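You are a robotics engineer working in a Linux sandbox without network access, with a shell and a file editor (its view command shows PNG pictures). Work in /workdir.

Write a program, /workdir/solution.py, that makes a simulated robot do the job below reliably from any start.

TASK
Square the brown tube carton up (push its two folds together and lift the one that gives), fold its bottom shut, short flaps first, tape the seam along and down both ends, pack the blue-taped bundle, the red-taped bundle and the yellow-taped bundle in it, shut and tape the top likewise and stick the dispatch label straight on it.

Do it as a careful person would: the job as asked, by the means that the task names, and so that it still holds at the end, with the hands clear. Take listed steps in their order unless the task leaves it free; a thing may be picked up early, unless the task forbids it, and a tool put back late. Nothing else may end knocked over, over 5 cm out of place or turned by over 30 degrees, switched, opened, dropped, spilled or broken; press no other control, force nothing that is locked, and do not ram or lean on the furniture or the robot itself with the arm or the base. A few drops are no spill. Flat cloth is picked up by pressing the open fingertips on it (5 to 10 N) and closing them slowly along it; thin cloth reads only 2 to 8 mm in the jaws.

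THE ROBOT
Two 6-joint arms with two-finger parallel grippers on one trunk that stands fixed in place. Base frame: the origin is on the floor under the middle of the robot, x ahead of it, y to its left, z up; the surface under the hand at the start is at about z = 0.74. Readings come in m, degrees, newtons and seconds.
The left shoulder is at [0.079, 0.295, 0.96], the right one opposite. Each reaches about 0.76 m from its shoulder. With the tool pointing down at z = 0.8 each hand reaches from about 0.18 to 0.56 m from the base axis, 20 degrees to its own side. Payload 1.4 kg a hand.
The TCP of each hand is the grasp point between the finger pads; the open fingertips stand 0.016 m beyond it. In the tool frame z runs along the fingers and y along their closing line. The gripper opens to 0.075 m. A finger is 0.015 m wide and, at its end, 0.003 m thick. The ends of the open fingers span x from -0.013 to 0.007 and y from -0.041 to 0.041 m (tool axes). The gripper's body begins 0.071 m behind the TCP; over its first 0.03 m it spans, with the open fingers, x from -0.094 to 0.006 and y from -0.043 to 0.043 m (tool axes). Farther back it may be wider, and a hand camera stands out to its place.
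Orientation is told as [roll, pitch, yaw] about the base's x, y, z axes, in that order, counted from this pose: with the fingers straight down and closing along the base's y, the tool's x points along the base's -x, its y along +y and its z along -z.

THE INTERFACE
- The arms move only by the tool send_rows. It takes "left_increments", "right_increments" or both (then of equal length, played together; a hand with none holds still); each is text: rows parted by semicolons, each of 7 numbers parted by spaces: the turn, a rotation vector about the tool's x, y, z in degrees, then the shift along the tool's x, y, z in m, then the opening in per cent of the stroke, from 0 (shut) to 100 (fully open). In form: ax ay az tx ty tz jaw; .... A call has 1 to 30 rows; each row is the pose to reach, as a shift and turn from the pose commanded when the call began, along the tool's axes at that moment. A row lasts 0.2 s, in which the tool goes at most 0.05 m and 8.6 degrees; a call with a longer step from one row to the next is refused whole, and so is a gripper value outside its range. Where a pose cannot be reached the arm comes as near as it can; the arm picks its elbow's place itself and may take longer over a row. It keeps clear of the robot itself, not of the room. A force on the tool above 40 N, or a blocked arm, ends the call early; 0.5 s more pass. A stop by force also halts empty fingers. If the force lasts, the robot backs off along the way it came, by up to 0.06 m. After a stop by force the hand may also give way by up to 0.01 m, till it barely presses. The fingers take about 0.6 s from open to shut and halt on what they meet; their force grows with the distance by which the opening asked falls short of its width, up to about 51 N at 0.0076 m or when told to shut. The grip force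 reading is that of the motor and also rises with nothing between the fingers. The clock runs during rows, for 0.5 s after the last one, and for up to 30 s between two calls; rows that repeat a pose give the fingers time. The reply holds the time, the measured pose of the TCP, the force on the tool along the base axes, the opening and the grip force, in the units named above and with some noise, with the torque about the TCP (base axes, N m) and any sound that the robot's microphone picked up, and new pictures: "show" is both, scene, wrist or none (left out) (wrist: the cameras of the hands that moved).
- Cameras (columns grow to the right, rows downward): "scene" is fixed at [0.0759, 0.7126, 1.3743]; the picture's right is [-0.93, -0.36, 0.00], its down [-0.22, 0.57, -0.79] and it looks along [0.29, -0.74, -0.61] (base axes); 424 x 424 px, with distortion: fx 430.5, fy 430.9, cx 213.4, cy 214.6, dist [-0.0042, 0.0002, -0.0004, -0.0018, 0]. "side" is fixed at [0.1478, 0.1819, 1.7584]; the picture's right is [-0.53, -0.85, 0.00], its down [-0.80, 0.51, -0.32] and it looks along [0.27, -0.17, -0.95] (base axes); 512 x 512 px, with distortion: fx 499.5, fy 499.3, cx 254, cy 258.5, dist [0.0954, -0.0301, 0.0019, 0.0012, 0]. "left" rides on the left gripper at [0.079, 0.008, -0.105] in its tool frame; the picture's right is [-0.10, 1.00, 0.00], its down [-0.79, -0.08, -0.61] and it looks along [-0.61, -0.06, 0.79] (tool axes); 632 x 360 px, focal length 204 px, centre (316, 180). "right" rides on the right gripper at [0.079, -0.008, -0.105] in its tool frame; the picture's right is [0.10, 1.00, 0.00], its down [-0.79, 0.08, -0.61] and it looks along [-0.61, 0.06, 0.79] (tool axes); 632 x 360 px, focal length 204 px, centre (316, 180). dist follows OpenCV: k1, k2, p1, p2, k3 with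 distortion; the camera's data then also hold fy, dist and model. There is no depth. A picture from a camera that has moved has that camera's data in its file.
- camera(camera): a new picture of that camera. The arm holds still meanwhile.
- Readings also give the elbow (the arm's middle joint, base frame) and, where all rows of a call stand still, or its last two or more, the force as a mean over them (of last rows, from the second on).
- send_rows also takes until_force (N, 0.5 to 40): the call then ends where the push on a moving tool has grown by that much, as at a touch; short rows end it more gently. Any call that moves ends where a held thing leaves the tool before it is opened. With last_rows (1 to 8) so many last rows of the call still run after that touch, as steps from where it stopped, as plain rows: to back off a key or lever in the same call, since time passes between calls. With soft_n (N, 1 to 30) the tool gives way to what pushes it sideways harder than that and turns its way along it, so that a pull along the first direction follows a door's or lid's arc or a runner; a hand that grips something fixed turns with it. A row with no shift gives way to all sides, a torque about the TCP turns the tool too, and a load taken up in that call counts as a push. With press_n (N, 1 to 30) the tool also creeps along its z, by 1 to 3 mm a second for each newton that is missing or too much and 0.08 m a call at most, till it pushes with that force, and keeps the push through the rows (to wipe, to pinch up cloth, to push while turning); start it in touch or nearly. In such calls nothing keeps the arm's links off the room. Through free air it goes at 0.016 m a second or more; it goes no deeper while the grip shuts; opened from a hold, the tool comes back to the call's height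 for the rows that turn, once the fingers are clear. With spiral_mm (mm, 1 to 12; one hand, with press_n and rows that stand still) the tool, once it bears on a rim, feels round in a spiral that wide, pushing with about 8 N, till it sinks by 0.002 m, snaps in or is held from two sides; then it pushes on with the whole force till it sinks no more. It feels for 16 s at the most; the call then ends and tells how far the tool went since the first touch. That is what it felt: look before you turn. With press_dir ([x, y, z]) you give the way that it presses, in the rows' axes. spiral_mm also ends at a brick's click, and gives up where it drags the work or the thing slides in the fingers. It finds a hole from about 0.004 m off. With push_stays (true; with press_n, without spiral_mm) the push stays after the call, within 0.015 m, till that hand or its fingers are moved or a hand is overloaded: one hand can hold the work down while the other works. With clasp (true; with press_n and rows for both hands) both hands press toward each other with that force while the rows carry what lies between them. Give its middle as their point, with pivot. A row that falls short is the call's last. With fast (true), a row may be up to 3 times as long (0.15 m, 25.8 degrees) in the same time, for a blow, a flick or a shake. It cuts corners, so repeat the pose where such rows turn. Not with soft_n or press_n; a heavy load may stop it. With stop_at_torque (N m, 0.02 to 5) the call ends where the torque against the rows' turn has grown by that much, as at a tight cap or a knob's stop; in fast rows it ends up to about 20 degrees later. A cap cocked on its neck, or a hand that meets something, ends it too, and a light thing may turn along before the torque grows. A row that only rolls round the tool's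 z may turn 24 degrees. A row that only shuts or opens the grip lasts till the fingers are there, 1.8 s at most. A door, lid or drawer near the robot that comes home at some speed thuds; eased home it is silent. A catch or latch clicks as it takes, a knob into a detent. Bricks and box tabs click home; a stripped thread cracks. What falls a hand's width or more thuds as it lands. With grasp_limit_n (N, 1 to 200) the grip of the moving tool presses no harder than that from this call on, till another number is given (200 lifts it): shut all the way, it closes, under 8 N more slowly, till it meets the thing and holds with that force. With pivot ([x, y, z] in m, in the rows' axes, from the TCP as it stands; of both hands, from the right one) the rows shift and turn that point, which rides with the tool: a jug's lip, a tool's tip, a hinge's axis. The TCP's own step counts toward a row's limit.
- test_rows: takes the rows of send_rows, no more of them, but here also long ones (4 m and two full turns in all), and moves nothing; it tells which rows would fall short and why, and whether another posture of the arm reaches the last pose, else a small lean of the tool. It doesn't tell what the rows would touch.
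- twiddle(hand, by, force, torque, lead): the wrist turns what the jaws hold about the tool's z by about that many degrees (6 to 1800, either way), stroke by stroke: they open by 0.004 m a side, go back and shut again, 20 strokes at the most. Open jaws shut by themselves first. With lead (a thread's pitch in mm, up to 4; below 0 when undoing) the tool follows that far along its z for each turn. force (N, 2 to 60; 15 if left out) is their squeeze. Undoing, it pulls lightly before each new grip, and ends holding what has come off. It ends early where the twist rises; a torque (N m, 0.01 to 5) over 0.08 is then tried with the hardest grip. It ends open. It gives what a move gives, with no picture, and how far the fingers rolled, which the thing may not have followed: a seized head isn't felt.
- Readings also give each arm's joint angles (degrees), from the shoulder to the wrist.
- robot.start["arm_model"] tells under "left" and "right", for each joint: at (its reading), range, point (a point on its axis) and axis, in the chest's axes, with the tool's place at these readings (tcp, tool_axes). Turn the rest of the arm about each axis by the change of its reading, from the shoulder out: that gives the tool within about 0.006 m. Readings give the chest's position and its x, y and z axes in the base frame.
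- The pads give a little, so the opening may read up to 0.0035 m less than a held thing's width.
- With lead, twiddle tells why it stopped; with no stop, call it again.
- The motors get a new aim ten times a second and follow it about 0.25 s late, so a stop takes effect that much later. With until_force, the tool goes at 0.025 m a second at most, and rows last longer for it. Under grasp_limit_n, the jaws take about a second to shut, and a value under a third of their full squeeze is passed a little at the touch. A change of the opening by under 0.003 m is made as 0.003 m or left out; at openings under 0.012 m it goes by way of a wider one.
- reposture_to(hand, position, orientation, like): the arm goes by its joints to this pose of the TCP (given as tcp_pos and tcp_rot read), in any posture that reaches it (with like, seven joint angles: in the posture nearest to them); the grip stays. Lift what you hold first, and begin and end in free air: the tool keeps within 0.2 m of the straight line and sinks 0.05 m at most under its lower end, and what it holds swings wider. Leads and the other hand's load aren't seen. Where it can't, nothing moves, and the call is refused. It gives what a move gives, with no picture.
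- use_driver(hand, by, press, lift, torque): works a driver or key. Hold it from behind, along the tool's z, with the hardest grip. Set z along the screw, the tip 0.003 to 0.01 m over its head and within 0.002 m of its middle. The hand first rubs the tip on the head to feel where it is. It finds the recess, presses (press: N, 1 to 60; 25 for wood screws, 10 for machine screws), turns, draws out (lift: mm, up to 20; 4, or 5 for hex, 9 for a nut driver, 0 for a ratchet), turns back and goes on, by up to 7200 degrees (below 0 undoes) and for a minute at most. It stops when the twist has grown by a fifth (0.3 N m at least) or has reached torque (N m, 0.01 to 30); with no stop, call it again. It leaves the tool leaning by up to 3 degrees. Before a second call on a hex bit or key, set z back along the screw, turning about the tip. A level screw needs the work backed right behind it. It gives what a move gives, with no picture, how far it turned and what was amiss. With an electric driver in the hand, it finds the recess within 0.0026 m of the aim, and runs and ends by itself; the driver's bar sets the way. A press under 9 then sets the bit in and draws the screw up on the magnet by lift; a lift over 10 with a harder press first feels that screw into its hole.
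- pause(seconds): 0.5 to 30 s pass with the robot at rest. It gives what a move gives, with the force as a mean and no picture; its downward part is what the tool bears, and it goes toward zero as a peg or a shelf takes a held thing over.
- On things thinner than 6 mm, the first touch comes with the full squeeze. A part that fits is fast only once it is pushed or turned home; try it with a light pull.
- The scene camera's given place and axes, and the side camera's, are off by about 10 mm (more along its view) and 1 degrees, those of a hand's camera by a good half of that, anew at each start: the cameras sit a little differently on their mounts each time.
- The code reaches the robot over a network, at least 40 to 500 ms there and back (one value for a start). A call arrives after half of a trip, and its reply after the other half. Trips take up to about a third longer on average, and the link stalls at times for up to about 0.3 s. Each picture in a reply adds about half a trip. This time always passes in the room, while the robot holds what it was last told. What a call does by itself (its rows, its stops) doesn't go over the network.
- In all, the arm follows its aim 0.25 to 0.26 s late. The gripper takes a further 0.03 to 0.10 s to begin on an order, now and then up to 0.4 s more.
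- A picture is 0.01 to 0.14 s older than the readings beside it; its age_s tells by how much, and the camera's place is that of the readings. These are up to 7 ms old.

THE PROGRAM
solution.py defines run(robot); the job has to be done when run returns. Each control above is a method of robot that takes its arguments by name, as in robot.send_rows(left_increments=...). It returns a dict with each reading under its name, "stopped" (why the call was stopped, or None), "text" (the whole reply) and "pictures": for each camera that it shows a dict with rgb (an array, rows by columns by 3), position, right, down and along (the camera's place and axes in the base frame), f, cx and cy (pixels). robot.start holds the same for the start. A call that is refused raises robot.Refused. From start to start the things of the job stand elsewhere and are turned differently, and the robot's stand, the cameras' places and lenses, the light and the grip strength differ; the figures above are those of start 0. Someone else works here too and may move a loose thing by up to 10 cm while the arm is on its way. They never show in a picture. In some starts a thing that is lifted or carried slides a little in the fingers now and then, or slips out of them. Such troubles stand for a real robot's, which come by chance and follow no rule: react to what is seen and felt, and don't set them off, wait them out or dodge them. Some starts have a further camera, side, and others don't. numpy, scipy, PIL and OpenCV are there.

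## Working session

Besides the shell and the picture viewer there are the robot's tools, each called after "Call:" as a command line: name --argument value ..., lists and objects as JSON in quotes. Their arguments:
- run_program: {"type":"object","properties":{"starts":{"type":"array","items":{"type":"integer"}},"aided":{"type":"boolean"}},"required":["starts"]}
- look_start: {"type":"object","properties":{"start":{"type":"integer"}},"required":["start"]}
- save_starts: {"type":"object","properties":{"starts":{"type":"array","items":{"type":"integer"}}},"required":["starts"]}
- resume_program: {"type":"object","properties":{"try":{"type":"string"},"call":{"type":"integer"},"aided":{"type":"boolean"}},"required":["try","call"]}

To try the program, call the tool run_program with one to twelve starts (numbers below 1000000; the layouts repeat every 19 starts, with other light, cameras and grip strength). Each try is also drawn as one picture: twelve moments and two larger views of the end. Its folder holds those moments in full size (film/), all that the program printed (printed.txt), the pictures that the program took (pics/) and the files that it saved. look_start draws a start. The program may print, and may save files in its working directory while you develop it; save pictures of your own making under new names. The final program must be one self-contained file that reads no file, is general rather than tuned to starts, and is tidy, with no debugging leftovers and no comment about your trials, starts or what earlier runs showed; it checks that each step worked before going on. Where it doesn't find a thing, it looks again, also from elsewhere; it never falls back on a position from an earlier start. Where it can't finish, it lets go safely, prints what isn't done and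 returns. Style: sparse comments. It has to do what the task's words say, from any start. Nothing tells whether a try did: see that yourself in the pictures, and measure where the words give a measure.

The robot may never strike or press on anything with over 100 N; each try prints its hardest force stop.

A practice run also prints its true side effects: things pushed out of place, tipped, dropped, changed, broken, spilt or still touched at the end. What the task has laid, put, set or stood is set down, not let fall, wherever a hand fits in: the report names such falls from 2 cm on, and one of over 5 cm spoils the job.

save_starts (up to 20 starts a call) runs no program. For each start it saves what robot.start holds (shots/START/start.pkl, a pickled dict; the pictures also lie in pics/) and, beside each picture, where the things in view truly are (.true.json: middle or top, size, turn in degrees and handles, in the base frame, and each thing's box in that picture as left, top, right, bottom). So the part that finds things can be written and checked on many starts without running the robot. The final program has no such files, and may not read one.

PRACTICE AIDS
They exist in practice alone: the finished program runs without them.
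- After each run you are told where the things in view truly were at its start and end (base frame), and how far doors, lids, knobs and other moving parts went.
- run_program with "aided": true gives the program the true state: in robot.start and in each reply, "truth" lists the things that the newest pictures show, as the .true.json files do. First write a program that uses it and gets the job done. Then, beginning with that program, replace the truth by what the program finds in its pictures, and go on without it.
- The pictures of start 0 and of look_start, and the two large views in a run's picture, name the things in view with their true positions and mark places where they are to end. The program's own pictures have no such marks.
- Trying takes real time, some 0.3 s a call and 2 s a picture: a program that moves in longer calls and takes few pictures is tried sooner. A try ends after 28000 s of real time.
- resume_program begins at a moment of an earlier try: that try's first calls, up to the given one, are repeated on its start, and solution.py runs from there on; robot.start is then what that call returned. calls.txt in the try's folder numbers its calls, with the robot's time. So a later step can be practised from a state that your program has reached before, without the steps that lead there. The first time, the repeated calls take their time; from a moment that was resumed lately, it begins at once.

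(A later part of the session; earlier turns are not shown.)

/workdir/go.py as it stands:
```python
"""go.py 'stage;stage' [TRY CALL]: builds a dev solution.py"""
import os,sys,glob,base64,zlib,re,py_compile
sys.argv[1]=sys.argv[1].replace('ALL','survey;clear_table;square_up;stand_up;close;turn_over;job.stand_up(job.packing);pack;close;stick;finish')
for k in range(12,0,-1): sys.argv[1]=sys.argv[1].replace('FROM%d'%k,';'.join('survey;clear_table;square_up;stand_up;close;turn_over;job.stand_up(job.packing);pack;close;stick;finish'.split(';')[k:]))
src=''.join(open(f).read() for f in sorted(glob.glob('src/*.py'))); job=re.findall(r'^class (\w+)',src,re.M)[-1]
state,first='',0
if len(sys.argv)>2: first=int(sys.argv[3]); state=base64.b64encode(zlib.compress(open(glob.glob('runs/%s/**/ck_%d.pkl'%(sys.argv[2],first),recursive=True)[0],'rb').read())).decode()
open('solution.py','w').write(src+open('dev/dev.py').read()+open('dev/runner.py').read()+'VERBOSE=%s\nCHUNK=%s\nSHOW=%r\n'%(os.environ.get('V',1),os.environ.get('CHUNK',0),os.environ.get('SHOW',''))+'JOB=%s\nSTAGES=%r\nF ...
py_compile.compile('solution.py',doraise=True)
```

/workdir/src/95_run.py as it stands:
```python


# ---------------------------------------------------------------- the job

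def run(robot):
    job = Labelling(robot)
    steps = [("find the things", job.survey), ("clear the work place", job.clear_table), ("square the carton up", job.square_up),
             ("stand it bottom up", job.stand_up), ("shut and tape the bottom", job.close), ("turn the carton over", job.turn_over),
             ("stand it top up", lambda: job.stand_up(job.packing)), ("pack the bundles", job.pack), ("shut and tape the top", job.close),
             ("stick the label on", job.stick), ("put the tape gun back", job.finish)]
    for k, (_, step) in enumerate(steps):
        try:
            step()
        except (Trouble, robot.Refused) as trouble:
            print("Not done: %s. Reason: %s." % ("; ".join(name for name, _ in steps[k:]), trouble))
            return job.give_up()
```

```bash
cd /workdir; ./lg 104_start1; ./lg 104_start2; ./lg 104_start4 | head -120 | cut -c1-150
```

```text
   0 == survey
   0 SURVEY   t=0
  32  TROUBLE in go: no way for the right hand
  32 END t=55 cpu=3
   0 == survey
   0 SURVEY   t=0
  29  TROUBLE in go: no way for the right hand
  29 END t=43 cpu=3
   0 == survey
   0 SURVEY   t=0
carton (0.332 -0.004 -70.3)  tape gun (0.441 -0.388 5.2)  blue bundle (0.431 0.194 -3.4)  red bundle (0.463 0.274 1.7)  yellow bundle (0.482 0.390 19.
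  51 == clear_table
  51 PARK yellow bundle  t=98
  51   plan taking 64 [facing=0.272 lean=-0.0634] 0.0s
  51   plan taking 64 [facing=0.272 lean=-0.0641] 0.0s
  53     L[276 403 985.0] f[ 0.1 -0.2  0.3] w60.0 gun(443 -398 769 5) b(445 186 758 -94) car(343 -11 742 -71) bb0 bt0 fb0 ft0 lb0 lt0 lw2 rb-0 lab(705
  57   check yellow bundle True (0.479 0.393 19.4) true(0.498 0.382 0.758 109.0)
  58     L[481 393 760.4] f[-0.1  0.1 -1.7] w60.0 
  59     L[480 392 749.4] f[-0.1  0.  -0.8] w60.0 
  60     L[477 393 746.8] f[-0.  -0.2  0.8] w38.4 
  61     L[479 393 776.2] f[ 0.  -0.1  1. ] w38.4 y(501 379 785 109)
  64     L[414 683 760.2] f[-0.1 -0.1 -0.9] w38.4 y(437 671 769 -107)
  65     L[410 681 748.7] f[0.2 0.1 0.3] w38.4 y(434 668 758 -107)
  66     L[412 683 750.0] f[ 0.4  0.1 -0.5] w60.3 
  67     L[412 681 810.2] f[-0.3  0.   1.9] w60.3 
  70   check yellow bundle True (0.411 0.683 164.3) true(0.434 0.668 0.758 -107.0)
  70 PARK red bundle  t=130
  70   plan taking 27 [facing=0.861 lean=-0.386] 0.0s
  70   plan taking 27 [facing=0.861 lean=-0.383] 0.0s
  74   check red bundle True (0.460 0.275 1.3) true(0.477 0.265 0.758 -89.0)
  75     L[458 276 761.0] f[-0.1  0.2  0.5] w60.3 
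  76     L[458 275 749.5] f[ 0.3  0.1 -0.1] w60.3 
  77     L[461 276 752.3] f[0.3 0.1 0.1] w60.3 
  78     L[461 276 752.8] f[ 0.1 -0.   0.7] w38.4 
  79     L[460 275 779.4] f[-0.1 -0.1  0.8] w38.4 r(477 263 783 -89)
  81     L[411 598 756.4] f[-0.  -0.2 -1.1] w38.4 r(433 585 759 -107)
  82     L[411 596 753.5] f[ 0.1  0.4 -2.3] w38.4 
  83     L[412 597 753.2] f[-0.1  0.3 -2.3] w60.3 
  84     L[411 595 811.9] f[-0.1 -0.1  1.2] w60.3 
  87   check red bundle True (0.410 0.596 -16.0) true(0.433 0.584 0.758 -107.0)
  87 PARK blue bundle  t=153
  87   plan taking 21 [facing=0.856 lean=-1.21] 0.0s
  87   plan taking 21 [facing=0.856 lean=-1.21] 0.0s
  91   check blue bundle True (0.429 0.196 -3.6) true(0.445 0.186 0.758 -94.0)
  92     L[431 197 760.8] f[-0.1  0.2 -2.2] w60.3 
  93     L[429 195 750.0] f[-0.1  0.2 -1.6] w60.3 
  94     L[428 197 748.3] f[-0.  -0.2 -0.7] w38.4 
  95     L[430 198 777.2] f[-0.  -0.2 -0.7] w38.4 b(447 185 785 -94)
  97     L[401 514 758.5] f[-0.1 -0.  -2.3] w38.4 b(423 502 767 -107)
  98     L[399 513 749.4] f[-0.1  0.1 -0.6] w38.4 b(422 500 758 -107)
  99     L[399 513 749.2] f[-0.1 -0.  -0.4] w60.5 
 100     L[399 513 811.0] f[0.2 0.3 0.1] w60.5 
 103   check blue bundle True (0.399 0.513 -15.7) true(0.422 0.500 0.758 -107.0)
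 103 == square_up
 103 OPEN_UP   t=174
 103   plan cracking -6 [end=0.724 pin_at=0.00353 pin_turn=5.4 pin_tilt=7.8 camera=0.384 swing=-18.2 lean=43.6] 0.5s
 103   plan squaring -11 [left_tilt=-16.3 left_camera=-0.553 right_tilt=0.126 right_camera=0.905 lean=15] 0.4s
 103   plan grasping 31 [facing=0.721 lean=10.6 along=-0.00716 bend=19.4] 0.1s
 103   spot (0.362 0.126 -84.4) 12 10.1s
 103 SLIDE (0.362 0.126 -84.4)  t=174
 103   plan sliding 45 [left_along=-0.000707 left_yaw=9.01 left_lean=14.7 right_along=-0.000719 right_yaw=132 right_lean=14.5] 0.4s
 104     L[399 514 812.0] f[ 0.1  0.2 -0.1] w0.0 
 106     R[276 -400 983.8] f[ 0.  -0.1 -0.8] w0.0 
 111   inspect True L(0.329 -0.002 -70.7) c2 f[ 0  0 -1  1] share [0.91] n 591 true(0.343 -0.011 0.742 -71.0)
 112     L[299 79 749.2] f[ 0.6 -0.6 -7.6] w0.0 R[361 -102 753.1] f[ 0.9  0.6 -7.9] w0.0 
 113     L[355 213 748.6] f[ 0.9  1.2 -6.5] w0.0 R[373 22 754.2] f[ 0.4  2.3 -6. ] w0.0 car(380 114 742 -84)
 114     L[351 211 797.2] f[-0.4 -0.   3.1] w0.0 R[372 18 799.5] f[-0.5 -0.   2.2] w0.0 
 118   inspect True L(0.366 0.125 -83.2) c2 f[-1 -2 -2  2] share [0.94] n 564 true(0.380 0.114 0.742 -84.0)
 118 OPEN_UP   t=206
 118   plan cracking 33 [end=0.816 pin_at=-0.00502 pin_turn=62.6 pin_tilt=7.82 camera=0.321 swing=-3.53 lean=44.4] 0.5s
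 118   plan squaring 12 [left_tilt=6.02 left_camera=-0.745 right_tilt=5.4 right_camera=0.0736 lean=15.7] 0.4s
 118   plan grasping 46 [facing=0.905 lean=28.3 along=-0.0301 bend=15.1] 0.1s
 118 CRACK   t=206
 118   plan cracking 33 [end=0.816 pin_at=-0.00502 pin_turn=62.6 pin_tilt=7.82 camera=0.321 swing=-3.53 lean=44.4] 0.5s
 120     R[372 19 800.7] f[-0.4 -0.   1.6] w29.9 
 125   inspect True L(0.369 0.120 -83.1) c1 f[ 0 -1 -2  2] share [0.96] n 517 true(0.380 0.114 0.742 -84.0)
 126     L[510 152 736.9] f[ 0.1 -0.8 -4.7] w0.0 R[504 -152 749.6] f[ 0.2  0.2 -2.7] w29.9 rt-0
 127     L[511 152 739.8] f[ 0.2 -0.4  0.3] w0.0 R[505 -149 752.5] f[-0.  -0.1  0.6] w29.9 
 128     L[511 151 742.0] f[ 0.2 -0.4 -0.7] w0.0 
 129     L[504 150 744.1] f[ 0.3 -0.5 -1.1] w0.0 
 130     L[503 151 741.9] f[ 0.1 -0.4 -0.3] w0.0 
 131     L[499 150 741.7] f[ 0.2 -0.7 -1.1] w0.0 
 132     L[494 150 742.7] f[-0.1 -0.6 -1. ] w0.0 
 133     L[496 153 739.5] f[-0.5 -0.6 -4.8] w0.0 
 134     L[495 152 736.8] f[ -0.8  -0.5 -11.6] w0.0 
 135     R[501 -138 752.0] f[-0.2 -0.2  0.6] w29.9 
 136     R[500 -126 751.5] f[-0.2 -0.2  0.5] w29.9 
 137     R[493 -115 799.8] f[-0.5  4.9  3.9] w30.6 car(377 116 747 -84) bt-3 ft-5 lt6 lw14 rt4
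 138     L[515 151 810.6] f[-0.3  0.   0.2] w0.0 car(368 145 758 -84) bt-2 ft-2 lt1 lw4 rt2
 139     R[506 -150 800.5] f[-0.4 -1.2  1.3] w29.9 car(370 146 742 -83) ft0 lw2
 143   inspect True L(0.360 0.153 -82.4) c1 f[ 2 -3 -2  5] share [0.95] n 540 true(0.370 0.146 0.742 -83.0)
 143 OPEN_UP   t=248
 143   plan cracking 31 [end=0.711 pin_at=-0.000247 pin_turn=50.3 pin_tilt=8.07 camera=0.492 swing=-1.74 lean=43.8] 0.5s
 143   plan squaring 12 [left_tilt=11.4 left_camera=-0.595 right_tilt=10.3 right_camera=1 lean=16.7] 0.4s
 143   plan grasping 47 [facing=1 lean=32.6 along=-0.0328 bend=15] 0.1s
 143 CRACK   t=248
 143   plan cracking 31 [end=0.711 pin_at=-0.000247 pin_turn=50.3 pin_tilt=8.07 camera=0.492 swing=-1.74 lean=43.8] 0.5s
 149   inspect True L(0.356 0.153 -82.7) c1 f[ 3 -2 -1  4] share [0.94] n 512 true(0.370 0.146 0.742 -83.0)
 150     L[500 180 737.3] f[-0.1 -0.5 -4. ] w0.0 R[493 -118 750.0] f[ 0.5  0.2 -2.7] w29.9 
 151     L[501 180 742.2] f[-0.   0.   1.3] w0.0 R[495 -117 752.3] f[-0.2 -0.4  1. ] w29.9 
 152     L[500 178 744.1] f[-0.  -0.1  0.2] w0.0 
 153     L[493 179 741.8] f[ 0.1 -0.1  0.4] w0.0 
 154     L[493 178 741.4] f[0.2 0.1 0.8] w0.0 
 155     L[493 178 741.4] f[0.2 0.1 0.7] w0.0 
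 156     L[489 179 743.7] f[-0.  -0.3 -0.3] w0.0 
 157     L[484 177 742.4] f[-0.2 -0.2  0.2] w0.0 car(367 145 742 -83)
 158     L[485 179 739.2] f[-0.3 -0.5 -4.7] w0.0 
 159     L[485 178 737.0] f[ -0.8  -0.4 -11.8] w0.0 
 160     R[490 -105 752.0] f[0.  0.1 0.2] w29.9 
 161     R[488 -92 752.2] f[-0.  -0.   0.1] w29.9 
 162     R[479 -77 803.8] f[0.1 4.3 3.6] w30.4 car(365 148 745 -84) ft-5 lt6 lw19 rt4
 163     L[504 179 806.0] f[ 0.1  0.1 -0. ] w0.0 car(358 171 755 -84) ft-2 lt2 lw9 rt2
 164     R[494 -119 800.9] f[ 0.  -0.5  0.4] w29.9 car(359 172 742 -83) ft0 lw2
 168   inspect True L(0.348 0.179 -82.4) c1 f[ 4 -3 -3  4] share [0.93] n 542 true(0.359 0.172 0.742 -83.0)
 168 OPEN_UP   t=281
 168   plan cracking 30 [end=1 pin_at=0.00198 pin_turn=44.4 pin_tilt=8.15 camera=0.331 swing=0.135 lean=43.8] 0.5s
 168   plan squaring 9 [left_tilt=13.8 left_camera=-0.352 right_tilt=13 right_camera=0.226 lean=18] 0.4s
 168   plan grasping 43 [facing=0.427 lean=38.4 along=-0.027 bend=15.2] 0.1s
 168 CRACK   t=281
 168   plan cracking 30 [end=1 pin_at=0.00198 pin_turn=44.4 pin_tilt=8.15 camera=0.331 swing=0.135 lean=43.8] 0.5s
 174   inspect True L(0.346 0.179 -82.1) c1 f[ 4 -2 -2  3] share [0.95] n 512 true(0.359 0.172 0.742 -83.0)
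 175     L[489 204 736.8] f[ 0.1 -0.1 -2.7] w0.0 R[484 -92 749.8] f[ 0.5  1.5 -3.7] w29.9 
 176     L[490 201 743.2] f[0.3 0.1 1.1] w0.0 R[485 -91 752.0] f[0.5 0.6 0.2] w29.9 
 177     R[487 -90 752.5] f[ 0.1  0.8 -0.4] w29.9 
 178     L[486 202 744.0] f[ 0.2 -0.4 -1. ] w0.0 
 179     L[479 202 744.0] f[ 0.2 -0.5 -1. ] w0.0 
 180     L[474 200 743.7] f[-0.1 -0.3  0. ] w0.0 
 181     L[473 201 739.5] f[-0.3 -0.3 -3.7] w0.0 
```

```bash
cd /workdir && for s in 7 17; do ./lg 104_start$s "plan \|check" | sed -n '/== square_up/,/== stand_up/p' | cut -c1-140; done
```

```text
 144 == square_up
 144 OPEN_UP   t=213
 144   spot (0.474 -0.027 -94.0) 12 8.4s
 144 SLIDE (0.474 -0.027 -94.0)  t=213
 145     L[295 547 811.9] f[ 0.  -0.2  1.4] w0.0 
 147     R[275 -401 985.4] f[0.  0.1 0.3] w0.0 
 152   inspect True L(0.494 -0.143 -96.6) c2 f[-1 -1  1  3] share [0.97] n 676 true(0.505 -0.138 0.742 -95.0)
 153     L[485 -55 747.0] f[ 0.5 -0.2 -5.2] w0.0 R[478 -247 754.2] f[ 1.3  0.3 -8.2] w0.0 
 154     L[463 59 747.2] f[-0.6  2.1 -3.2] w0.0 R[468 -134 754.7] f[-0.1  2.9 -6.3] w0.0 car(490 -38 742 -92)
 155     L[461 57 797.6] f[-0.3  0.3  1.6] w0.0 R[464 -134 799.9] f[-0.5  0.5  1.8] w0.0 
 159   inspect True L(0.478 -0.043 -92.8) c2 f[-2 -2  4  4] share [0.93] n 660 true(0.490 -0.038 0.742 -92.0)
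 159 OPEN_UP   t=243
 159 CRACK   t=243
 161     R[464 -132 800.6] f[-0.4  0.2  1.6] w29.9 
 166   inspect True L(0.477 -0.047 -92.6) c2 f[ 2 -5  3  1] share [0.99] n 602 true(0.490 -0.038 0.742 -92.0)
 167     L[327 -3 739.3] f[ 1.3 -0.5 -5.6] w0.0 R[363 -328 753.0] f[ 1.1  0.9 -4.3] w29.7 
 168     L[330 -3 743.8] f[-0.3  0.1  1.2] w0.0 R[362 -326 756.1] f[ 0.3 -0.2  0.4] w29.9 
 169     L[337 -2 743.9] f[-0.2  0.1  0. ] w0.0 
 170     L[343 -3 742.9] f[-0.6  0.2  0.6] w0.0 
 171     L[342 -4 744.5] f[-0.4 -0.1  0.8] w0.0 
 172     L[347 -3 743.1] f[ 0.4 -0.1 -1. ] w0.0 
 173     L[348 -4 744.2] f[ 0.2 -0.4 -0.1] w0.0 car(493 -39 742 -93)
 174     L[348 -4 740.7] f[ 1.7 -0.3 -5.7] w0.0 
 175     L[346 -4 739.3] f[  0.9   0.2 -11.5] w0.0 
 176     R[369 -316 755.3] f[ 0.4  0.5 -0.1] w29.9 
 177     R[370 -305 755.1] f[ 0.6  1.3 -0.9] w29.9 
 178     R[372 -276 828.2] f[-1.1  2.4  1.6] w30.1 lw31 rb2
 179     L[329 -4 802.1] f[-0.8  0.   1.9] w0.0 car(494 -27 754 -94) lw17
 180     R[365 -327 802.0] f[-0.2 -0.7  0.3] w29.9 car(493 -25 742 -95) lw6
 184   inspect True L(0.479 -0.034 -95.8) c5 f[ 7 -4  4  0] share [0.93] n 580 true(0.493 -0.025 0.742 -95.0)
 184 OPEN_UP   t=282
 184 SQUARE   t=282
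 186     R[366 -328 802.7] f[-0.3 -0.7  0.3] w0.0 rt-0
 191   inspect True L(0.480 -0.032 -95.3) c5 f[ 7 -2  3  2] share [0.89] n 419 true(0.493 -0.025 0.742 -95.0)
 192     L[492 95 747.9] f[-0.1 -0.2 -0.7] w0.0 R[453 -322 748.1] f[-0.   0.5 -1.3] w0.0 
 193     L[489 101 736.1] f[ 0.3 -0.7 -5.7] w0.0 
 195     L[489 99 737.4] f[ 0.9 -2.  -1.6] w0.0 R[473 -81 871.3] f[ 0.1  0.7 -0.4] w0.0 car(494 -15 744 -95) lw117
 196     R[476 -56 883.5] f[ 0.   1.1 -1.9] w0.0 lt3 lw122
 197     L[500 186 750.6] f[ 0.4 -0.3 -0.3] w0.0 lt1
 199     R[489 -98 955.2] f[-3.  -1.7  2.4] w0.0 car(494 -4 742 -95) lw84
 203   inspect True L(0.481 -0.007 -96.8) c83 f[ 7 -3  2 -1] share [0.83] n 516 true(0.494 -0.004 0.742 -95.0)
 203 == stand_up
 101 == square_up
 101 OPEN_UP   t=162
 101   spot (0.344 0.131 -89.1) 12 9.0s
 101 SLIDE (0.344 0.131 -89.1)  t=162
 102     L[285 559 811.8] f[ 0.1 -0.1  0.8] w0.0 
 104     R[274 -401 985.2] f[0.1 0.  0.5] w0.0 
 109   inspect True L(0.366 -0.091 -90.4) c1 f[ 1  0  0 -2] share [0.93] n 725 true(0.360 -0.090 0.742 -90.0)
 110     L[359 -3 748.4] f[ 0.7 -0.7 -6.4] w0.0 R[371 -197 753.4] f[ 1.2  0.6 -8.7] w0.0 
 111     L[337 222 746.8] f[-0.5  1.1 -2.2] w0.0 R[354 32 754.9] f[ 0.5  2.  -6.4] w0.0 car(343 122 742 -88)
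 112     L[337 216 798.2] f[-0.2 -0.1  1.7] w0.0 R[354 25 799.4] f[ 0.1 -0.3  1.6] w0.0 
 116   inspect True L(0.351 0.121 -88.4) c2 f[-1 -2  0 -5] share [0.89] n 641 true(0.343 0.122 0.742 -88.0)
 116 OPEN_UP   t=191
 116 CRACK   t=191
 118     R[356 26 801.0] f[-0.2 -0.6  1.9] w30.0 
 123   inspect True L(0.345 0.120 -88.7) c1 f[-1 -1  3 -4] share [0.83] n 405 true(0.343 0.122 0.742 -88.0)
 124     L[492 127 736.0] f[-0.3 -0.1 -2.5] w0.0 R[457 -164 749.8] f[ 0.4  0.2 -2.5] w29.8 
 125     L[490 126 740.5] f[0.3 0.2 1.4] w0.0 R[459 -164 752.1] f[0.1 0.2 0.6] w30.0 
 126     L[486 125 741.9] f[-0.   0.2  0.9] w0.0 
 127     L[479 126 741.1] f[0.  0.  0.7] w0.0 
 128     L[475 125 742.0] f[-0.2 -0.   0.3] w0.0 car(339 121 742 -87)
 129     L[475 126 738.7] f[-0.5  0.1 -2.8] w0.0 
 130     L[475 127 737.4] f[ -0.7  -0.3 -11.5] w0.0 
 131     R[456 -150 751.7] f[ 0.2 -0.1 -0.1] w30.0 
 132     R[457 -144 751.1] f[ 1.   2.7 -1.8] w30.0 
 133     R[457 -144 750.9] f[ 0.8  2.8 -1.6] w30.0 
 134     R[457 -144 750.9] f[ 0.8  2.7 -1.5] w30.0 
 135     R[443 -126 801.7] f[0.5 5.2 3.7] w30.7 car(334 128 744 -89) bt-3 ft-5 lt6 lw19 rt4
 136     L[492 128 800.8] f[0.5 0.1 1.9] w0.0 car(331 154 754 -89) ft-2 lt1 lw9 rt2
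 137     R[459 -164 799.8] f[ 0.1 -0.4  0.3] w30.0 car(332 157 742 -88) bt-1 lw2
 141   inspect True L(0.336 0.156 -88.6) c3 f[-1  4  5 -2] share [0.82] n 368 true(0.332 0.157 0.742 -88.0)
 141 OPEN_UP   t=228
 141   spot (0.474 0.095 -89.9) 12 8.3s
 141 SLIDE (0.474 0.095 -89.9)  t=228
 143     R[460 -164 800.6] f[ 0.1 -0.1  0. ] w0.0 
 148   inspect True L(0.341 0.159 -89.0) c3 f[-2  2  3  0] share [0.8] n 584 true(0.332 0.157 0.742 -88.0)
 149     L[330 245 746.7] f[ 0.7 -0.3 -6.2] w0.0 R[355 53 755.0] f[ 0.6  0.5 -7.1] w0.0 
 150     L[475 180 745.9] f[ 0.6 -0.7 -2.2] w0.0 R[489 -15 753.7] f[ 2.  -0.2 -5.9] w0.0 car(472 93 742 -91)
 151     L[470 181 797.0] f[-0.7 -0.3  2.4] w0.0 R[485 -11 798.6] f[-0.1  0.3  0.9] w0.0 
 155   inspect True L(0.478 0.093 -91.6) c3 f[-4  1  1 -3] share [0.89] n 636 true(0.472 0.093 0.742 -91.0)
 155 OPEN_UP   t=255
 155 CRACK   t=255
 157     R[485 -11 800.5] f[-0.5  0.1  1.5] w30.0 ft0
 162   inspect True L(0.475 0.090 -90.9) c3 f[-2  1  1 -4] share [0.82] n 462 true(0.472 0.093 0.742 -91.0)
 163     L[323 132 737.7] f[ 1.3 -0.  -4.8] w0.0 R[366 -195 750.5] f[ 0.7  1.3 -3.8] w29.8 
 164     L[328 130 743.9] f[-0.4 -0.   1.2] w0.0 R[367 -194 753.0] f[ 0.4  1.  -0.5] w30.0 
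 165     L[334 131 743.0] f[ 0.1  0.1 -0.3] w0.0 
 166     L[340 132 742.3] f[-0.   0.1 -0.4] w0.0 
 167     L[341 130 744.1] f[-0.1 -0.2  0.3] w0.0 
 168     L[345 132 742.6] f[-0.2  0.   0.2] w0.0 
 169     L[345 131 743.8] f[ 0.3 -0.2 -0.2] w0.0 car(475 92 742 -92)
 170     L[344 130 739.6] f[ 1.7  0.2 -6.2] w0.0 
 171     L[343 131 738.6] f[  0.8   0.4 -11.7] w0.0 
 172     R[372 -182 752.0] f[-0.1  1.1 -0.4] w30.0 
 173     R[371 -169 752.5] f[ 0.3  0.9 -0.3] w30.0 
 174     R[372 -141 823.9] f[-0.9  1.4  1.2] w30.2 lb3 lw31 rb2
 175     L[327 132 804.7] f[-1.3 -0.4  2.6] w0.0 car(476 102 754 -93) lw16
 176     R[368 -194 800.6] f[ 0.2 -0.5  0.2] w30.0 car(476 103 742 -93) lb1 lw5
 180   inspect True L(0.481 0.100 -93.3) c3 f[ 6 -3  2  0] share [0.89] n 501 true(0.476 0.103 0.742 -93.0)
 180 OPEN_UP   t=289
 180 CRACK   t=289
 186   inspect True L(0.481 0.100 -93.9) c3 f[ 6 -3  2  1] share [0.88] n 503 true(0.476 0.103 0.742 -93.0)
 187     L[329 146 737.7] f[ 2.3  0.2 -7. ] w0.0 R[358 -179 750.7] f[ 0.6  1.7 -3.9] w29.8 
 188     L[336 143 746.3] f[-0.5  0.1  1.8] w0.0 R[358 -177 753.9] f[0.3 0.3 0.2] w30.0 
 189     L[334 144 743.7] f[-0.1  0.1  0. ] w0.0 
 190     L[341 145 742.9] f[-0.4  0.2  1. ] w0.0 
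 191     L[342 143 744.4] f[-0.6 -0.1  1.6] w0.0 
 192     L[347 143 742.9] f[ 0.4 -0.  -1.5] w0.0 
 193     L[348 144 744.2] f[-0.6 -0.2  1.8] w0.0 
 194     L[352 145 743.3] f[ 0.2  0.  -0.4] w0.0 car(480 102 742 -94)
 195     L[353 143 743.8] f[-0.1 -0.2  1. ] w0.0 
 196     L[350 143 739.1] f[ 1.6  0.2 -5.7] w0.0 
 197     L[349 144 738.5] f[  0.9   0.3 -11.9] w0.0 
 198     R[362 -166 753.2] f[ 0.  1. -1.] w30.0 
 199     R[364 -153 754.2] f[ 0.1  1.2 -1.6] w30.0 
 200     R[366 -123 826.6] f[-0.4  1.   0.9] w30.2 lw32
 201     L[334 145 804.6] f[-1.1 -0.4  2.2] w0.0 car(483 112 753 -95) lw18
 202     R[359 -177 801.0] f[-0.  -1.   0.8] w30.0 car(483 112 742 -95) lw7
 206   inspect True L(0.488 0.108 -95.3) c5 f[ 6 -4  2  2] share [0.86] n 490 true(0.483 0.112 0.742 -95.0)
 206 OPEN_UP   t=317
 206 SQUARE   t=317
 208     R[359 -178 801.1] f[-0.1 -0.7  0.6] w0.0 
 213   inspect True L(0.488 0.119 -94.9) c3 f[ 2 -3  1  1] share [0.64] n 333 true(0.483 0.112 0.742 -95.0)
 214     L[499 246 748.8] f[ 0.3 -0.6 -1.5] w0.0 R[461 -172 745.1] f[ 0.4  0.2 -1.1] w0.0 
 215     L[494 251 736.4] f[ 0.4 -0.6 -5.5] w0.0 
 217     L[493 250 737.8] f[ 1.1 -1.8 -1.5] w0.0 R[480 65 869.5] f[-0.1  1.2 -0.6] w0.0 car(482 127 744 -96) lw119
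 218     R[484 98 886.8] f[-0.1  0.4 -3.5] w0.0 car(477 123 745 -98) lw123
 219     L[526 344 739.2] f[ 0.   0.4 -0.6] w0.0 car(477 123 742 -98) lw121
 221     R[481 49 954.5] f[-0.4 -0.5  0.7] w0.0 car(478 127 742 -98) lw84
 225   inspect True L(0.485 0.126 -98.7) c83 f[ 0  0  1 -4] share [0.73] n 529 true(0.478 0.127 0.742 -98.0)
 225 == stand_up
```

```bash
cd /workdir && for s in 104_start7 104_start17 104_start4 098_start5; do echo $s; ./lg $s | grep -A1 " CRACK" | grep plan | cut -c1-140; done; ./lg 104_start4 | grep "lw[0-9]" | grep -o "lw[0-9]*" | tr '\n' ' '; ./lg 104_start7 "^ *[0-9]* *[LR]\[\|plan " | sed -n '/== stand_up/,$p' | cut -c1-150
```

```text
104_start7
 159   plan cracking 20 [end=-0.896 pin_at=-0.0396 pin_turn=17.3 pin_tilt=8.02 camera=0.495 swing=-20.1 lean=43.1] 0.5s
104_start17
 116   plan cracking 15 [end=1 pin_at=0.00409 pin_turn=45.9 pin_tilt=7.75 camera=0.701 swing=-24.9 lean=43.3] 0.5s
 155   plan cracking 18 [end=-0.416 pin_at=-0.0429 pin_turn=37 pin_tilt=7.94 camera=0.101 swing=-0.467 lean=44] 0.5s
 180   plan cracking 17 [end=-0.787 pin_at=-0.0391 pin_turn=35 pin_tilt=7.94 camera=0.778 swing=-1.34 lean=43.6] 0.5s
104_start4
 118   plan cracking 33 [end=0.816 pin_at=-0.00502 pin_turn=62.6 pin_tilt=7.82 camera=0.321 swing=-3.53 lean=44.4] 0.5s
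 143   plan cracking 31 [end=0.711 pin_at=-0.000247 pin_turn=50.3 pin_tilt=8.07 camera=0.492 swing=-1.74 lean=43.8] 0.5s
 168   plan cracking 30 [end=1 pin_at=0.00198 pin_turn=44.4 pin_tilt=8.15 camera=0.331 swing=0.135 lean=43.8] 0.5s
 215   plan cracking 34 [end=0.34 pin_at=-0.00698 pin_turn=61.9 pin_tilt=7.71 camera=0.318 swing=0.379 lean=44] 0.4s
 238   plan cracking 31 [end=0.87 pin_at=0.000246 pin_turn=52.1 pin_tilt=8.02 camera=0.527 swing=-2.38 lean=44] 0.5s
 286   plan cracking 34 [end=0.389 pin_at=-0.00561 pin_turn=59 pin_tilt=7.78 camera=0.197 swing=0.421 lean=44.2] 0.5s
 311   plan cracking 31 [end=0.673 pin_at=0.000141 pin_turn=49.5 pin_tilt=8.15 camera=0.691 swing=0.0501 lean=44.1] 0.5s
 351   plan cracking 33 [end=0.769 pin_at=-0.00481 pin_turn=58.1 pin_tilt=7.89 camera=0.48 swing=-2.17 lean=44.1] 0.5s
098_start5
lw2 lw14 lw4 lw2 lw19 lw9 lw2 lw22 lw11 lw2 lw15 lw11 lw2 lw18 lw11 lw3 lw15 lw11 lw2 lw21 lw12 lw2 lw16 lw12 lw2  203 == stand_up
 203   spot (0.388 0.035 89.2) 20 11.1s
 203 STAND right (0.388 0.035 89.2)  t=324
 209   inspect True L(0.482 -0.009 -95.5) c82 f[ 6 -1  2  0] share [0.85] n 404 true(0.494 -0.004 0.742 -95.0)
 218   inspect True C(0.392 0.031 89.4) c86 f[ 3 -5  1  1] share [0.9] n 332 true(0.322 0.043 0.871 -90.0)
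 218 == close
 218 CREASE 2  t=365
 223   inspect True C(0.393 0.032 89.8) c86 f[ 3 -3  1  5] share [0.78] n 342 true(0.322 0.043 0.871 -90.0)
 229   inspect True C(0.394 0.031 88.3) c88 f[ 3 -1 52  2] share [0.88] n 305 true(0.324 0.041 0.871 -91.0)
 229 CREASE 0  t=388
 235   inspect True C(0.394 0.030 88.8) c88 f[ 0 -1 52  1] share [0.72] n 187 true(0.324 0.041 0.871 -91.0)
 241   inspect True C(0.394 0.028 88.2) c88 f[52 -1 52  1] share [0.94] n 115 true(0.324 0.041 0.871 -91.0)
 241   spot (0.472 -0.056 151.8) 50 6.6s
 241 FOLD (0.472 -0.056 151.8)  t=413
 248   inspect True C(0.397 0.030 90.3) c88 f[56  0 52  0] share [0.77] n 350 true(0.324 0.041 0.871 -91.0)
 256 FOLD_NEAR namespace(ease=np.fl  t=452
 266 DRAG namespace(ease=np.fl (0.472 -0.056 151.8)  t=474
 272   inspect True C(0.476 -0.052 151.8) c90 f[85 42 86 48] share [0.79] n 384 true(0.450 -0.117 0.871 -28.0)
 278   inspect True C(0.477 -0.052 151.0) c90 f[85 41 86 36] share [0.83] n 447 true(0.450 -0.118 0.871 -28.0)
 278 TAPE   t=488
 278   spot (0.441 -0.493 61.3) 73 4.7s
 278 TURN_GUN (0.441 -0.493 61.3)  t=488
 284   check tape gun True (0.478 -0.507 4.0) true(0.493 -0.498 0.769 5.0)
 296   check tape gun True (0.440 -0.491 61.8) true(0.455 -0.485 0.769 62.0)
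 300   check tape gun True (0.440 -0.493 61.6) true(0.455 -0.485 0.769 62.0)
 312   inspect True C(0.475 -0.048 151.0) c89 f[85 40 86 38] share [0.8] n 400 true(0.450 -0.118 0.871 -28.0)
 316   grip tape gun [-2.3  1.5  0. ] share 0.27 n 70 est [ 0.636 -0.139  1.078] true(0.649 -0.135 1.077 -24.0) tilt 91
   <324 send_rows> heard: rip, rip
   <325 send_rows> heard: rip, rip
   <329 send_rows> heard: rip, rip, rip
   <330 send_rows> heard: rip
   <331 send_rows> heard: rip, rip, rip
   <332 send_rows> heard: snap
 345   check tape gun True (0.439 -0.494 62.3) true(0.454 -0.487 0.769 63.0)
 348   inspect True C(0.474 -0.050 151.6) c89 f[90 89 90 92] share [0.84] n 355 true(0.450 -0.117 0.871 -28.0)
 355   tape_shows True 
 355   tape_shows False 
 355 TAPE   t=651
 361   check tape gun True (0.439 -0.495 62.1) true(0.454 -0.487 0.769 63.0)
 373   inspect True C(0.475 -0.047 150.4) c90 f[90 89 90 92] share [0.92] n 445 true(0.450 -0.117 0.871 -28.0)
 377   grip tape gun [-3.3  1.5  0. ] share 0.27 n 69 est [ 0.634 -0.135  1.079] true(0.648 -0.132 1.077 -23.0) tilt 91
   <385 send_rows> heard: rip, rip
   <386 send_rows> heard: rip, rip
   <387 send_rows> heard: rip
   <390 send_rows> heard: rip, rip, rip
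   <393 send_rows> heard: rip
   <394 send_rows> heard: rip, snap
 406   check tape gun True (0.439 -0.494 62.6) true(0.453 -0.488 0.769 63.0)
 409   inspect True C(0.486 -0.051 151.6) c89 f[90 89 90 92] share [0.84] n 353 true(0.462 -0.117 0.871 -28.0)
 416   tape_shows True 
 416   tape_shows False 
 416 TAPE   t=788
 422   check tape gun True (0.438 -0.496 62.4) true(0.453 -0.488 0.769 63.0)
 434   inspect True C(0.487 -0.048 150.2) c89 f[90 89 90 91] share [0.89] n 448 true(0.462 -0.117 0.871 -28.0)
 438   grip tape gun [-2.7  1.5 -0.1] share 0.25 n 65 est [ 0.646 -0.137  1.08 ] true(0.659 -0.134 1.077 -23.0) tilt 91
   <446 send_rows> heard: rip, rip
   <447 send_rows> heard: snap, rip, rip
   <448 send_rows> heard: rip
   <451 send_rows> heard: rip, rip, rip, rip
   <454 send_rows> heard: rip, rip
   <455 send_rows> heard: rip, snap
 467   check tape gun True (0.439 -0.497 63.3) true(0.454 -0.491 0.769 64.0)
 470   inspect True C(0.497 -0.056 151.3) c89 f[90 89 90 92] share [0.83] n 354 true(0.473 -0.122 0.871 -29.0)
 477   tape_shows True 
 477   tape_shows False 
 477 TAPE   t=926
 483   check tape gun True (0.439 -0.499 63.1) true(0.454 -0.491 0.769 64.0)
 495   inspect True C(0.499 -0.053 149.6) c89 f[90 89 90 92] share [0.93] n 461 true(0.473 -0.122 0.871 -29.0)
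 499   grip tape gun [-3.5  2.5  0.4] share 0.37 n 130 est [ 0.657 -0.142  1.081] true(0.669 -0.139 1.079 -23.0) tilt 91
   <507 send_rows> heard: rip, rip
   <508 send_rows> heard: rip, rip
   <509 send_rows> heard: rip
   <512 send_rows> heard: rip, rip, rip, rip
   <515 send_rows> heard: rip
   <516 send_rows> heard: rip, snap
 528   check tape gun True (0.438 -0.500 63.7) true(0.452 -0.493 0.769 64.0)
 531   inspect True C(0.509 -0.061 150.3) c89 f[90 89 90 91] share [0.82] n 355 true(0.483 -0.127 0.871 -29.0)
 538   tape_shows True 
 538   tape_shows False 
 538 TAPE   t=1063
 544   check tape gun True (0.437 -0.501 63.4) true(0.452 -0.493 0.769 64.0)
 556   inspect True C(0.510 -0.059 149.2) c89 f[90 90 90 92] share [0.9] n 443 true(0.483 -0.127 0.871 -29.0)
 560   grip tape gun [-3.6  2.8  0.3] share 0.39 n 136 est [ 0.665 -0.149  1.08 ] true(0.678 -0.145 1.077 -23.0) tilt 92
   <568 send_rows> heard: rip, rip
   <569 send_rows> heard: snap, rip, rip
   <570 send_rows> heard: rip
   <573 send_rows> heard: rip, rip, rip, rip
   <576 send_rows> heard: rip
   <577 send_rows> heard: rip, snap
 589   check tape gun True (0.438 -0.502 64.5) true(0.453 -0.496 0.769 65.0)
 592   inspect True C(0.519 -0.065 150.1) c89 f[90 90 90 91] share [0.81] n 351 true(0.493 -0.129 0.871 -30.0)
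 599   tape_shows True 
 599   tape_shows True 
 599   tape_shows True 
 599 == turn_over
 599   spot (0.429 -0.129 178.0) 50 6.1s
 599 SHIFT (0.429 -0.129 178.0)  t=1200
 606   inspect True C(0.522 -0.066 151.0) c88 f[90 90 90 91] share [0.83] n 522 true(0.493 -0.129 0.871 -30.0)
 613   inspect True C(0.436 -0.131 179.1) c88 f[90 90 90 91] share [0.84] n 575 true(0.445 -0.206 0.871 -2.0)
 613 TOPPLE   t=1228
 619   inspect True C(0.432 -0.130 175.7) c89 f[90 90 90 92] share [0.71] n 446 true(0.445 -0.206 0.871 -2.0)
 628   inspect True L(0.440 0.057 -4.6) c90 f[3 3 5 1] share [0.63] n 449 true(0.454 0.068 0.905 -2.0)
 628 == job.stand_up(job.packing)
 628   spot (0.419 0.028 84.6) 5 14.9s
 628 STAND right (0.419 0.028 84.6)  t=1251
 634   inspect True L(0.442 0.061 -2.7) c90 f[3 2 5 3] share [0.93] n 398 true(0.454 0.068 0.905 -2.0)
 643   inspect True C(0.423 0.028 84.7) c91 f[3 1 2 5] share [0.95] n 246 true(0.353 0.041 0.792 85.0)
 643 == pack
 643 PUT_IN blue bundle 1  t=1297
 649   check blue bundle True (0.403 0.664 135.3) true(0.410 0.666 0.758 47.0)
 658   inspect True C(0.423 0.029 84.7) c90 f[4 4 3 0] share [0.91] n 434 true(0.353 0.041 0.792 85.0)
 661   grip blue bundle [ 1.1 -1.1  1.3] share 0.50 n 64 est [0.42  0.006 0.997] true(0.429 0.015 0.999 177.0) tilt 23
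 667   shows_inside True 
 667 PUT_IN red bundle -1  t=1345
 673   check red bundle True (0.290 0.546 -42.7) true(0.297 0.547 0.758 -131.0)
 683   inspect True C(0.429 0.026 87.6) c90 f[ 4  4  3 -2] share [0.92] n 437 true(0.359 0.033 0.792 89.0)
 686   grip red bundle [ 2.6 -0.7  1.2] share 0.53 n 66 est [0.42  0.006 0.998] true(0.429 0.015 0.999 -4.0) tilt 24
 692   shows_inside True 
 692 PUT_IN yellow bundle 0  t=1394
 697   check yellow bundle True (0.355 0.593 -44.8) true(0.356 0.595 0.758 46.0)
 706   inspect True C(0.429 0.026 87.7) c90 f[ 4  4  3 -3] share [0.92] n 439 true(0.359 0.033 0.792 89.0)
 709   grip yellow bundle [ 3.6 -1.2  0.9] share 0.41 n 53 est [0.43  0.    0.997] true(0.438 0.010 0.999 -2.0) tilt 21
 715   shows_inside True 
 715 == close
 715 CREASE 2  t=1435
 720   inspect True C(0.429 0.025 88.7) c92 f[3 3 0 1] share [0.93] n 404 true(0.359 0.033 0.792 89.0)
   <722 send_rows> the left wrist leant on something, up to 5 N
 726   inspect True C(0.429 0.026 87.7) c90 f[ 4  0 52  1] share [0.85] n 283 true(0.359 0.033 0.792 89.0)
 726 CREASE 0  t=1451
 732   inspect True C(0.430 0.024 88.8) c91 f[ 0  0 52  2] share [0.89] n 225 true(0.359 0.033 0.792 89.0)
 738   inspect True C(0.430 0.023 88.6) c92 f[52 -1 52  2] share [0.93] n 99 true(0.359 0.033 0.792 89.0)
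 738   spot (0.458 -0.047 146.0) 24 5.9s
 738 FOLD (0.458 -0.047 146.0)  t=1476
 745   inspect True C(0.433 0.026 88.4) c90 f[56  0 52 -3] share [0.88] n 366 true(0.359 0.033 0.792 89.0)
 753 FOLD_NEAR namespace(ease=np.fl  t=1515
 763 DRAG namespace(ease=np.fl (0.458 -0.047 146.0)  t=1536
 769   inspect True C(0.446 -0.069 139.4) c91 f[87 44 86 52] share [0.74] n 405 true(0.405 -0.127 0.792 140.0)
 774   inspect True C(0.459 -0.047 145.0) c90 f[87 45 86 53] share [0.74] n 438 true(0.425 -0.108 0.792 145.0)
 780   inspect True C(0.459 -0.046 145.3) c92 f[87 41 86 38] share [0.7] n 408 true(0.425 -0.108 0.792 145.0)
 780 TAPE   t=1556
 787   check tape gun True (0.438 -0.504 64.3) true(0.453 -0.496 0.769 65.0)
 799   inspect True C(0.459 -0.043 144.7) c92 f[87 39 86 39] share [0.63] n 329 true(0.425 -0.108 0.792 145.0)
 803   grip tape gun [-3.   1.7 -0.1] share 0.24 n 61 est [ 0.609 -0.148  1.002] true(0.622 -0.146 1.000 -29.0) tilt 92
   <811 send_rows> heard: rip, snap, rip, rip
   <812 send_rows> heard: rip, rip
   <816 send_rows> heard: rip, rip, rip, rip
   <817 send_rows> heard: rip
   <818 send_rows> heard: rip, rip, rip, snap, rip
   <819 send_rows> heard: snap
 832   check tape gun True (0.437 -0.504 64.8) true(0.452 -0.497 0.769 65.0)
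 835   inspect True C(0.455 -0.047 146.2) c90 f[90 90 90 91] share [0.8] n 355 true(0.425 -0.109 0.792 145.0)
 842   tape_shows True 
 842   tape_shows True 
 842   tape_shows True 
 842 == stick
 842 STICK   t=1696
 842 TAKE_LABEL right namespace(ease=np.fl  t=1696
 848   check label True (0.696 -0.313 -28.0) true(0.714 -0.306 0.815 -117.0)
 856   label_shows None true(0.660 -0.278 0.902 -116.0)
 856 LAY_LABEL right namespace(ease=np.fl  t=1715
 862   label_in_hand (0.001 0.003 0.6) true(0.448 -0.070 0.903 -121.0)
 862  TROUBLE in go: no way for the left hand
 862 FREE_HANDS   t=1725
 871   locate None C(0.457 -0.049 144.6) c90 f[90 89 90 92] share [0.78, 0.63, 0.66, 0.66, 0.75, 0.71, 0.78] n 530 true(0.425 -0.109 0.792 145.0)
 871 LAY_LABEL right namespace(ease=np.fl  t=1745
 876   label_in_hand (0.002 0.003 0.6) true(0.442 -0.067 0.903 -123.0)
   <877 send_rows> left hand out of reach, approached as far as the arm can: row 25 (row 25: the arm would meet the other arm; short by 0.012 m and 9
 877  TROUBLE in move: a move was cut short (out of reach)
 877 FREE_HANDS   t=1759
 886   locate None C(0.457 -0.048 145.0) c90 f[90 90 90 94] share [0.81, 0.61, 0.66, 0.66, 0.74, 0.73, 0.81] n 513 true(0.425 -0.109 0.792 145.0)
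 886 LAY_LABEL right namespace(ease=np.fl  t=1768
 891   label_in_hand (0.001 0.002 1.1) true(0.448 -0.072 0.902 -123.0)
   <892 send_rows> left hand out of reach, approached as far as the arm can: row 22 (row 22: the arm would meet the other arm; short by 0.02 m and 8.
 892  TROUBLE in move: a move was cut short (out of reach)
 892 FREE_HANDS   t=1780
 901   locate None C(0.457 -0.048 144.5) c90 f[90 90 90 96] share [0.83, 0.65, 0.66, 0.66, 0.77, 0.75, 0.83] n 520 true(0.425 -0.109 0.792 145.0)
 901 LAY_LABEL right namespace(ease=np.fl  t=1789
 906   label_in_hand (0.002 0.002 0.3) true(0.446 -0.069 0.903 -123.0)
   <907 send_rows> left hand out of reach, approached as far as the arm can: row 26 (row 26: the arm would meet the other arm; short by 0.011 m and 8
 907  TROUBLE in move: a move was cut short (out of reach)
 907 FREE_HANDS   t=1802
 916   locate None C(0.457 -0.049 144.7) c89 f[88 88 91 99] share [0.7, 0.68, 0.71, 0.71, 0.71, 0.67, 0.69, 0.72] n 452 true(0.425 -0.109 0.792 145.0)
 916 LAY_LABEL right namespace(ease=np.fl  t=1812
 921   label_in_hand (0.001 0.002 0.7) true(0.448 -0.072 0.903 -123.0)
   <922 send_rows> left hand out of reach, approached as far as the arm can: row 24 (row 24: the arm would meet the other arm; short by 0.011 m and 7
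 922  TROUBLE in move: a move was cut short (out of reach)
 922 FREE_HANDS   t=1833
   <924 reposture_to> REFUSED it found no way there; nothing moved
 931   locate None C(0.457 -0.048 144.8) c90 f[90 90 90 89] share [0.84, 0.67, 0.68, 0.67, 0.76, 0.75, 0.84] n 521 true(0.425 -0.109 0.792 145.0)
 931 LAY_LABEL right namespace(ease=np.fl  t=1842
 936   label_in_hand (0.001 0.003 1.2) true(0.450 -0.068 0.900 -123.0)
   <937 send_rows> left hand out of reach, approached as far as the arm can: row 25 (row 25: the arm would meet the other arm; short by 0.004 m and 2
 937  TROUBLE in move: a move was cut short (out of reach)
 937 FREE_HANDS   t=1855
 946   locate None C(0.457 -0.048 145.0) c90 f[90 90 89 88] share [0.81, 0.67, 0.66, 0.65, 0.75, 0.72, 0.8] n 480 true(0.425 -0.109 0.792 145.0)
 946 LAY_LABEL right namespace(ease=np.fl  t=1864
 951   label_in_hand (0.000 0.002 1.4) true(0.449 -0.071 0.901 -123.0)
   <952 send_rows> left hand out of reach, approached as far as the arm can: row 24 (row 24: the arm would meet the other arm; short by 0.014 m and 9
 952  TROUBLE in move: a move was cut short (out of reach)
 952 FREE_HANDS   t=1878
 961   locate None C(0.456 -0.048 145.0) c89 f[89 90 87 88] share [0.78, 0.67, 0.65, 0.67, 0.76, 0.72, 0.78] n 495 true(0.425 -0.109 0.792 145.0)
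 961 LAY_LABEL right namespace(ease=np.fl  t=1888
 966   label_in_hand (0.001 0.001 1.0) true(0.449 -0.071 0.902 -123.0)
   <967 send_rows> left hand out of reach, approached as far as the arm can: row 22 (row 22: the arm would meet the other arm; short by 0.006 m and 2
 967  TROUBLE in move: a move was cut short (out of reach)
 967 FREE_HANDS   t=1899
 976   locate None C(0.457 -0.048 145.1) c89 f[88 90 85 88] share [0.78, 0.61, 0.66, 0.67, 0.75, 0.72, 0.78] n 492 true(0.425 -0.109 0.792 145.0)
 976  TROUBLE in stick: a move was cut short (out of reach)
 976 END t=1910 cpu=140
```

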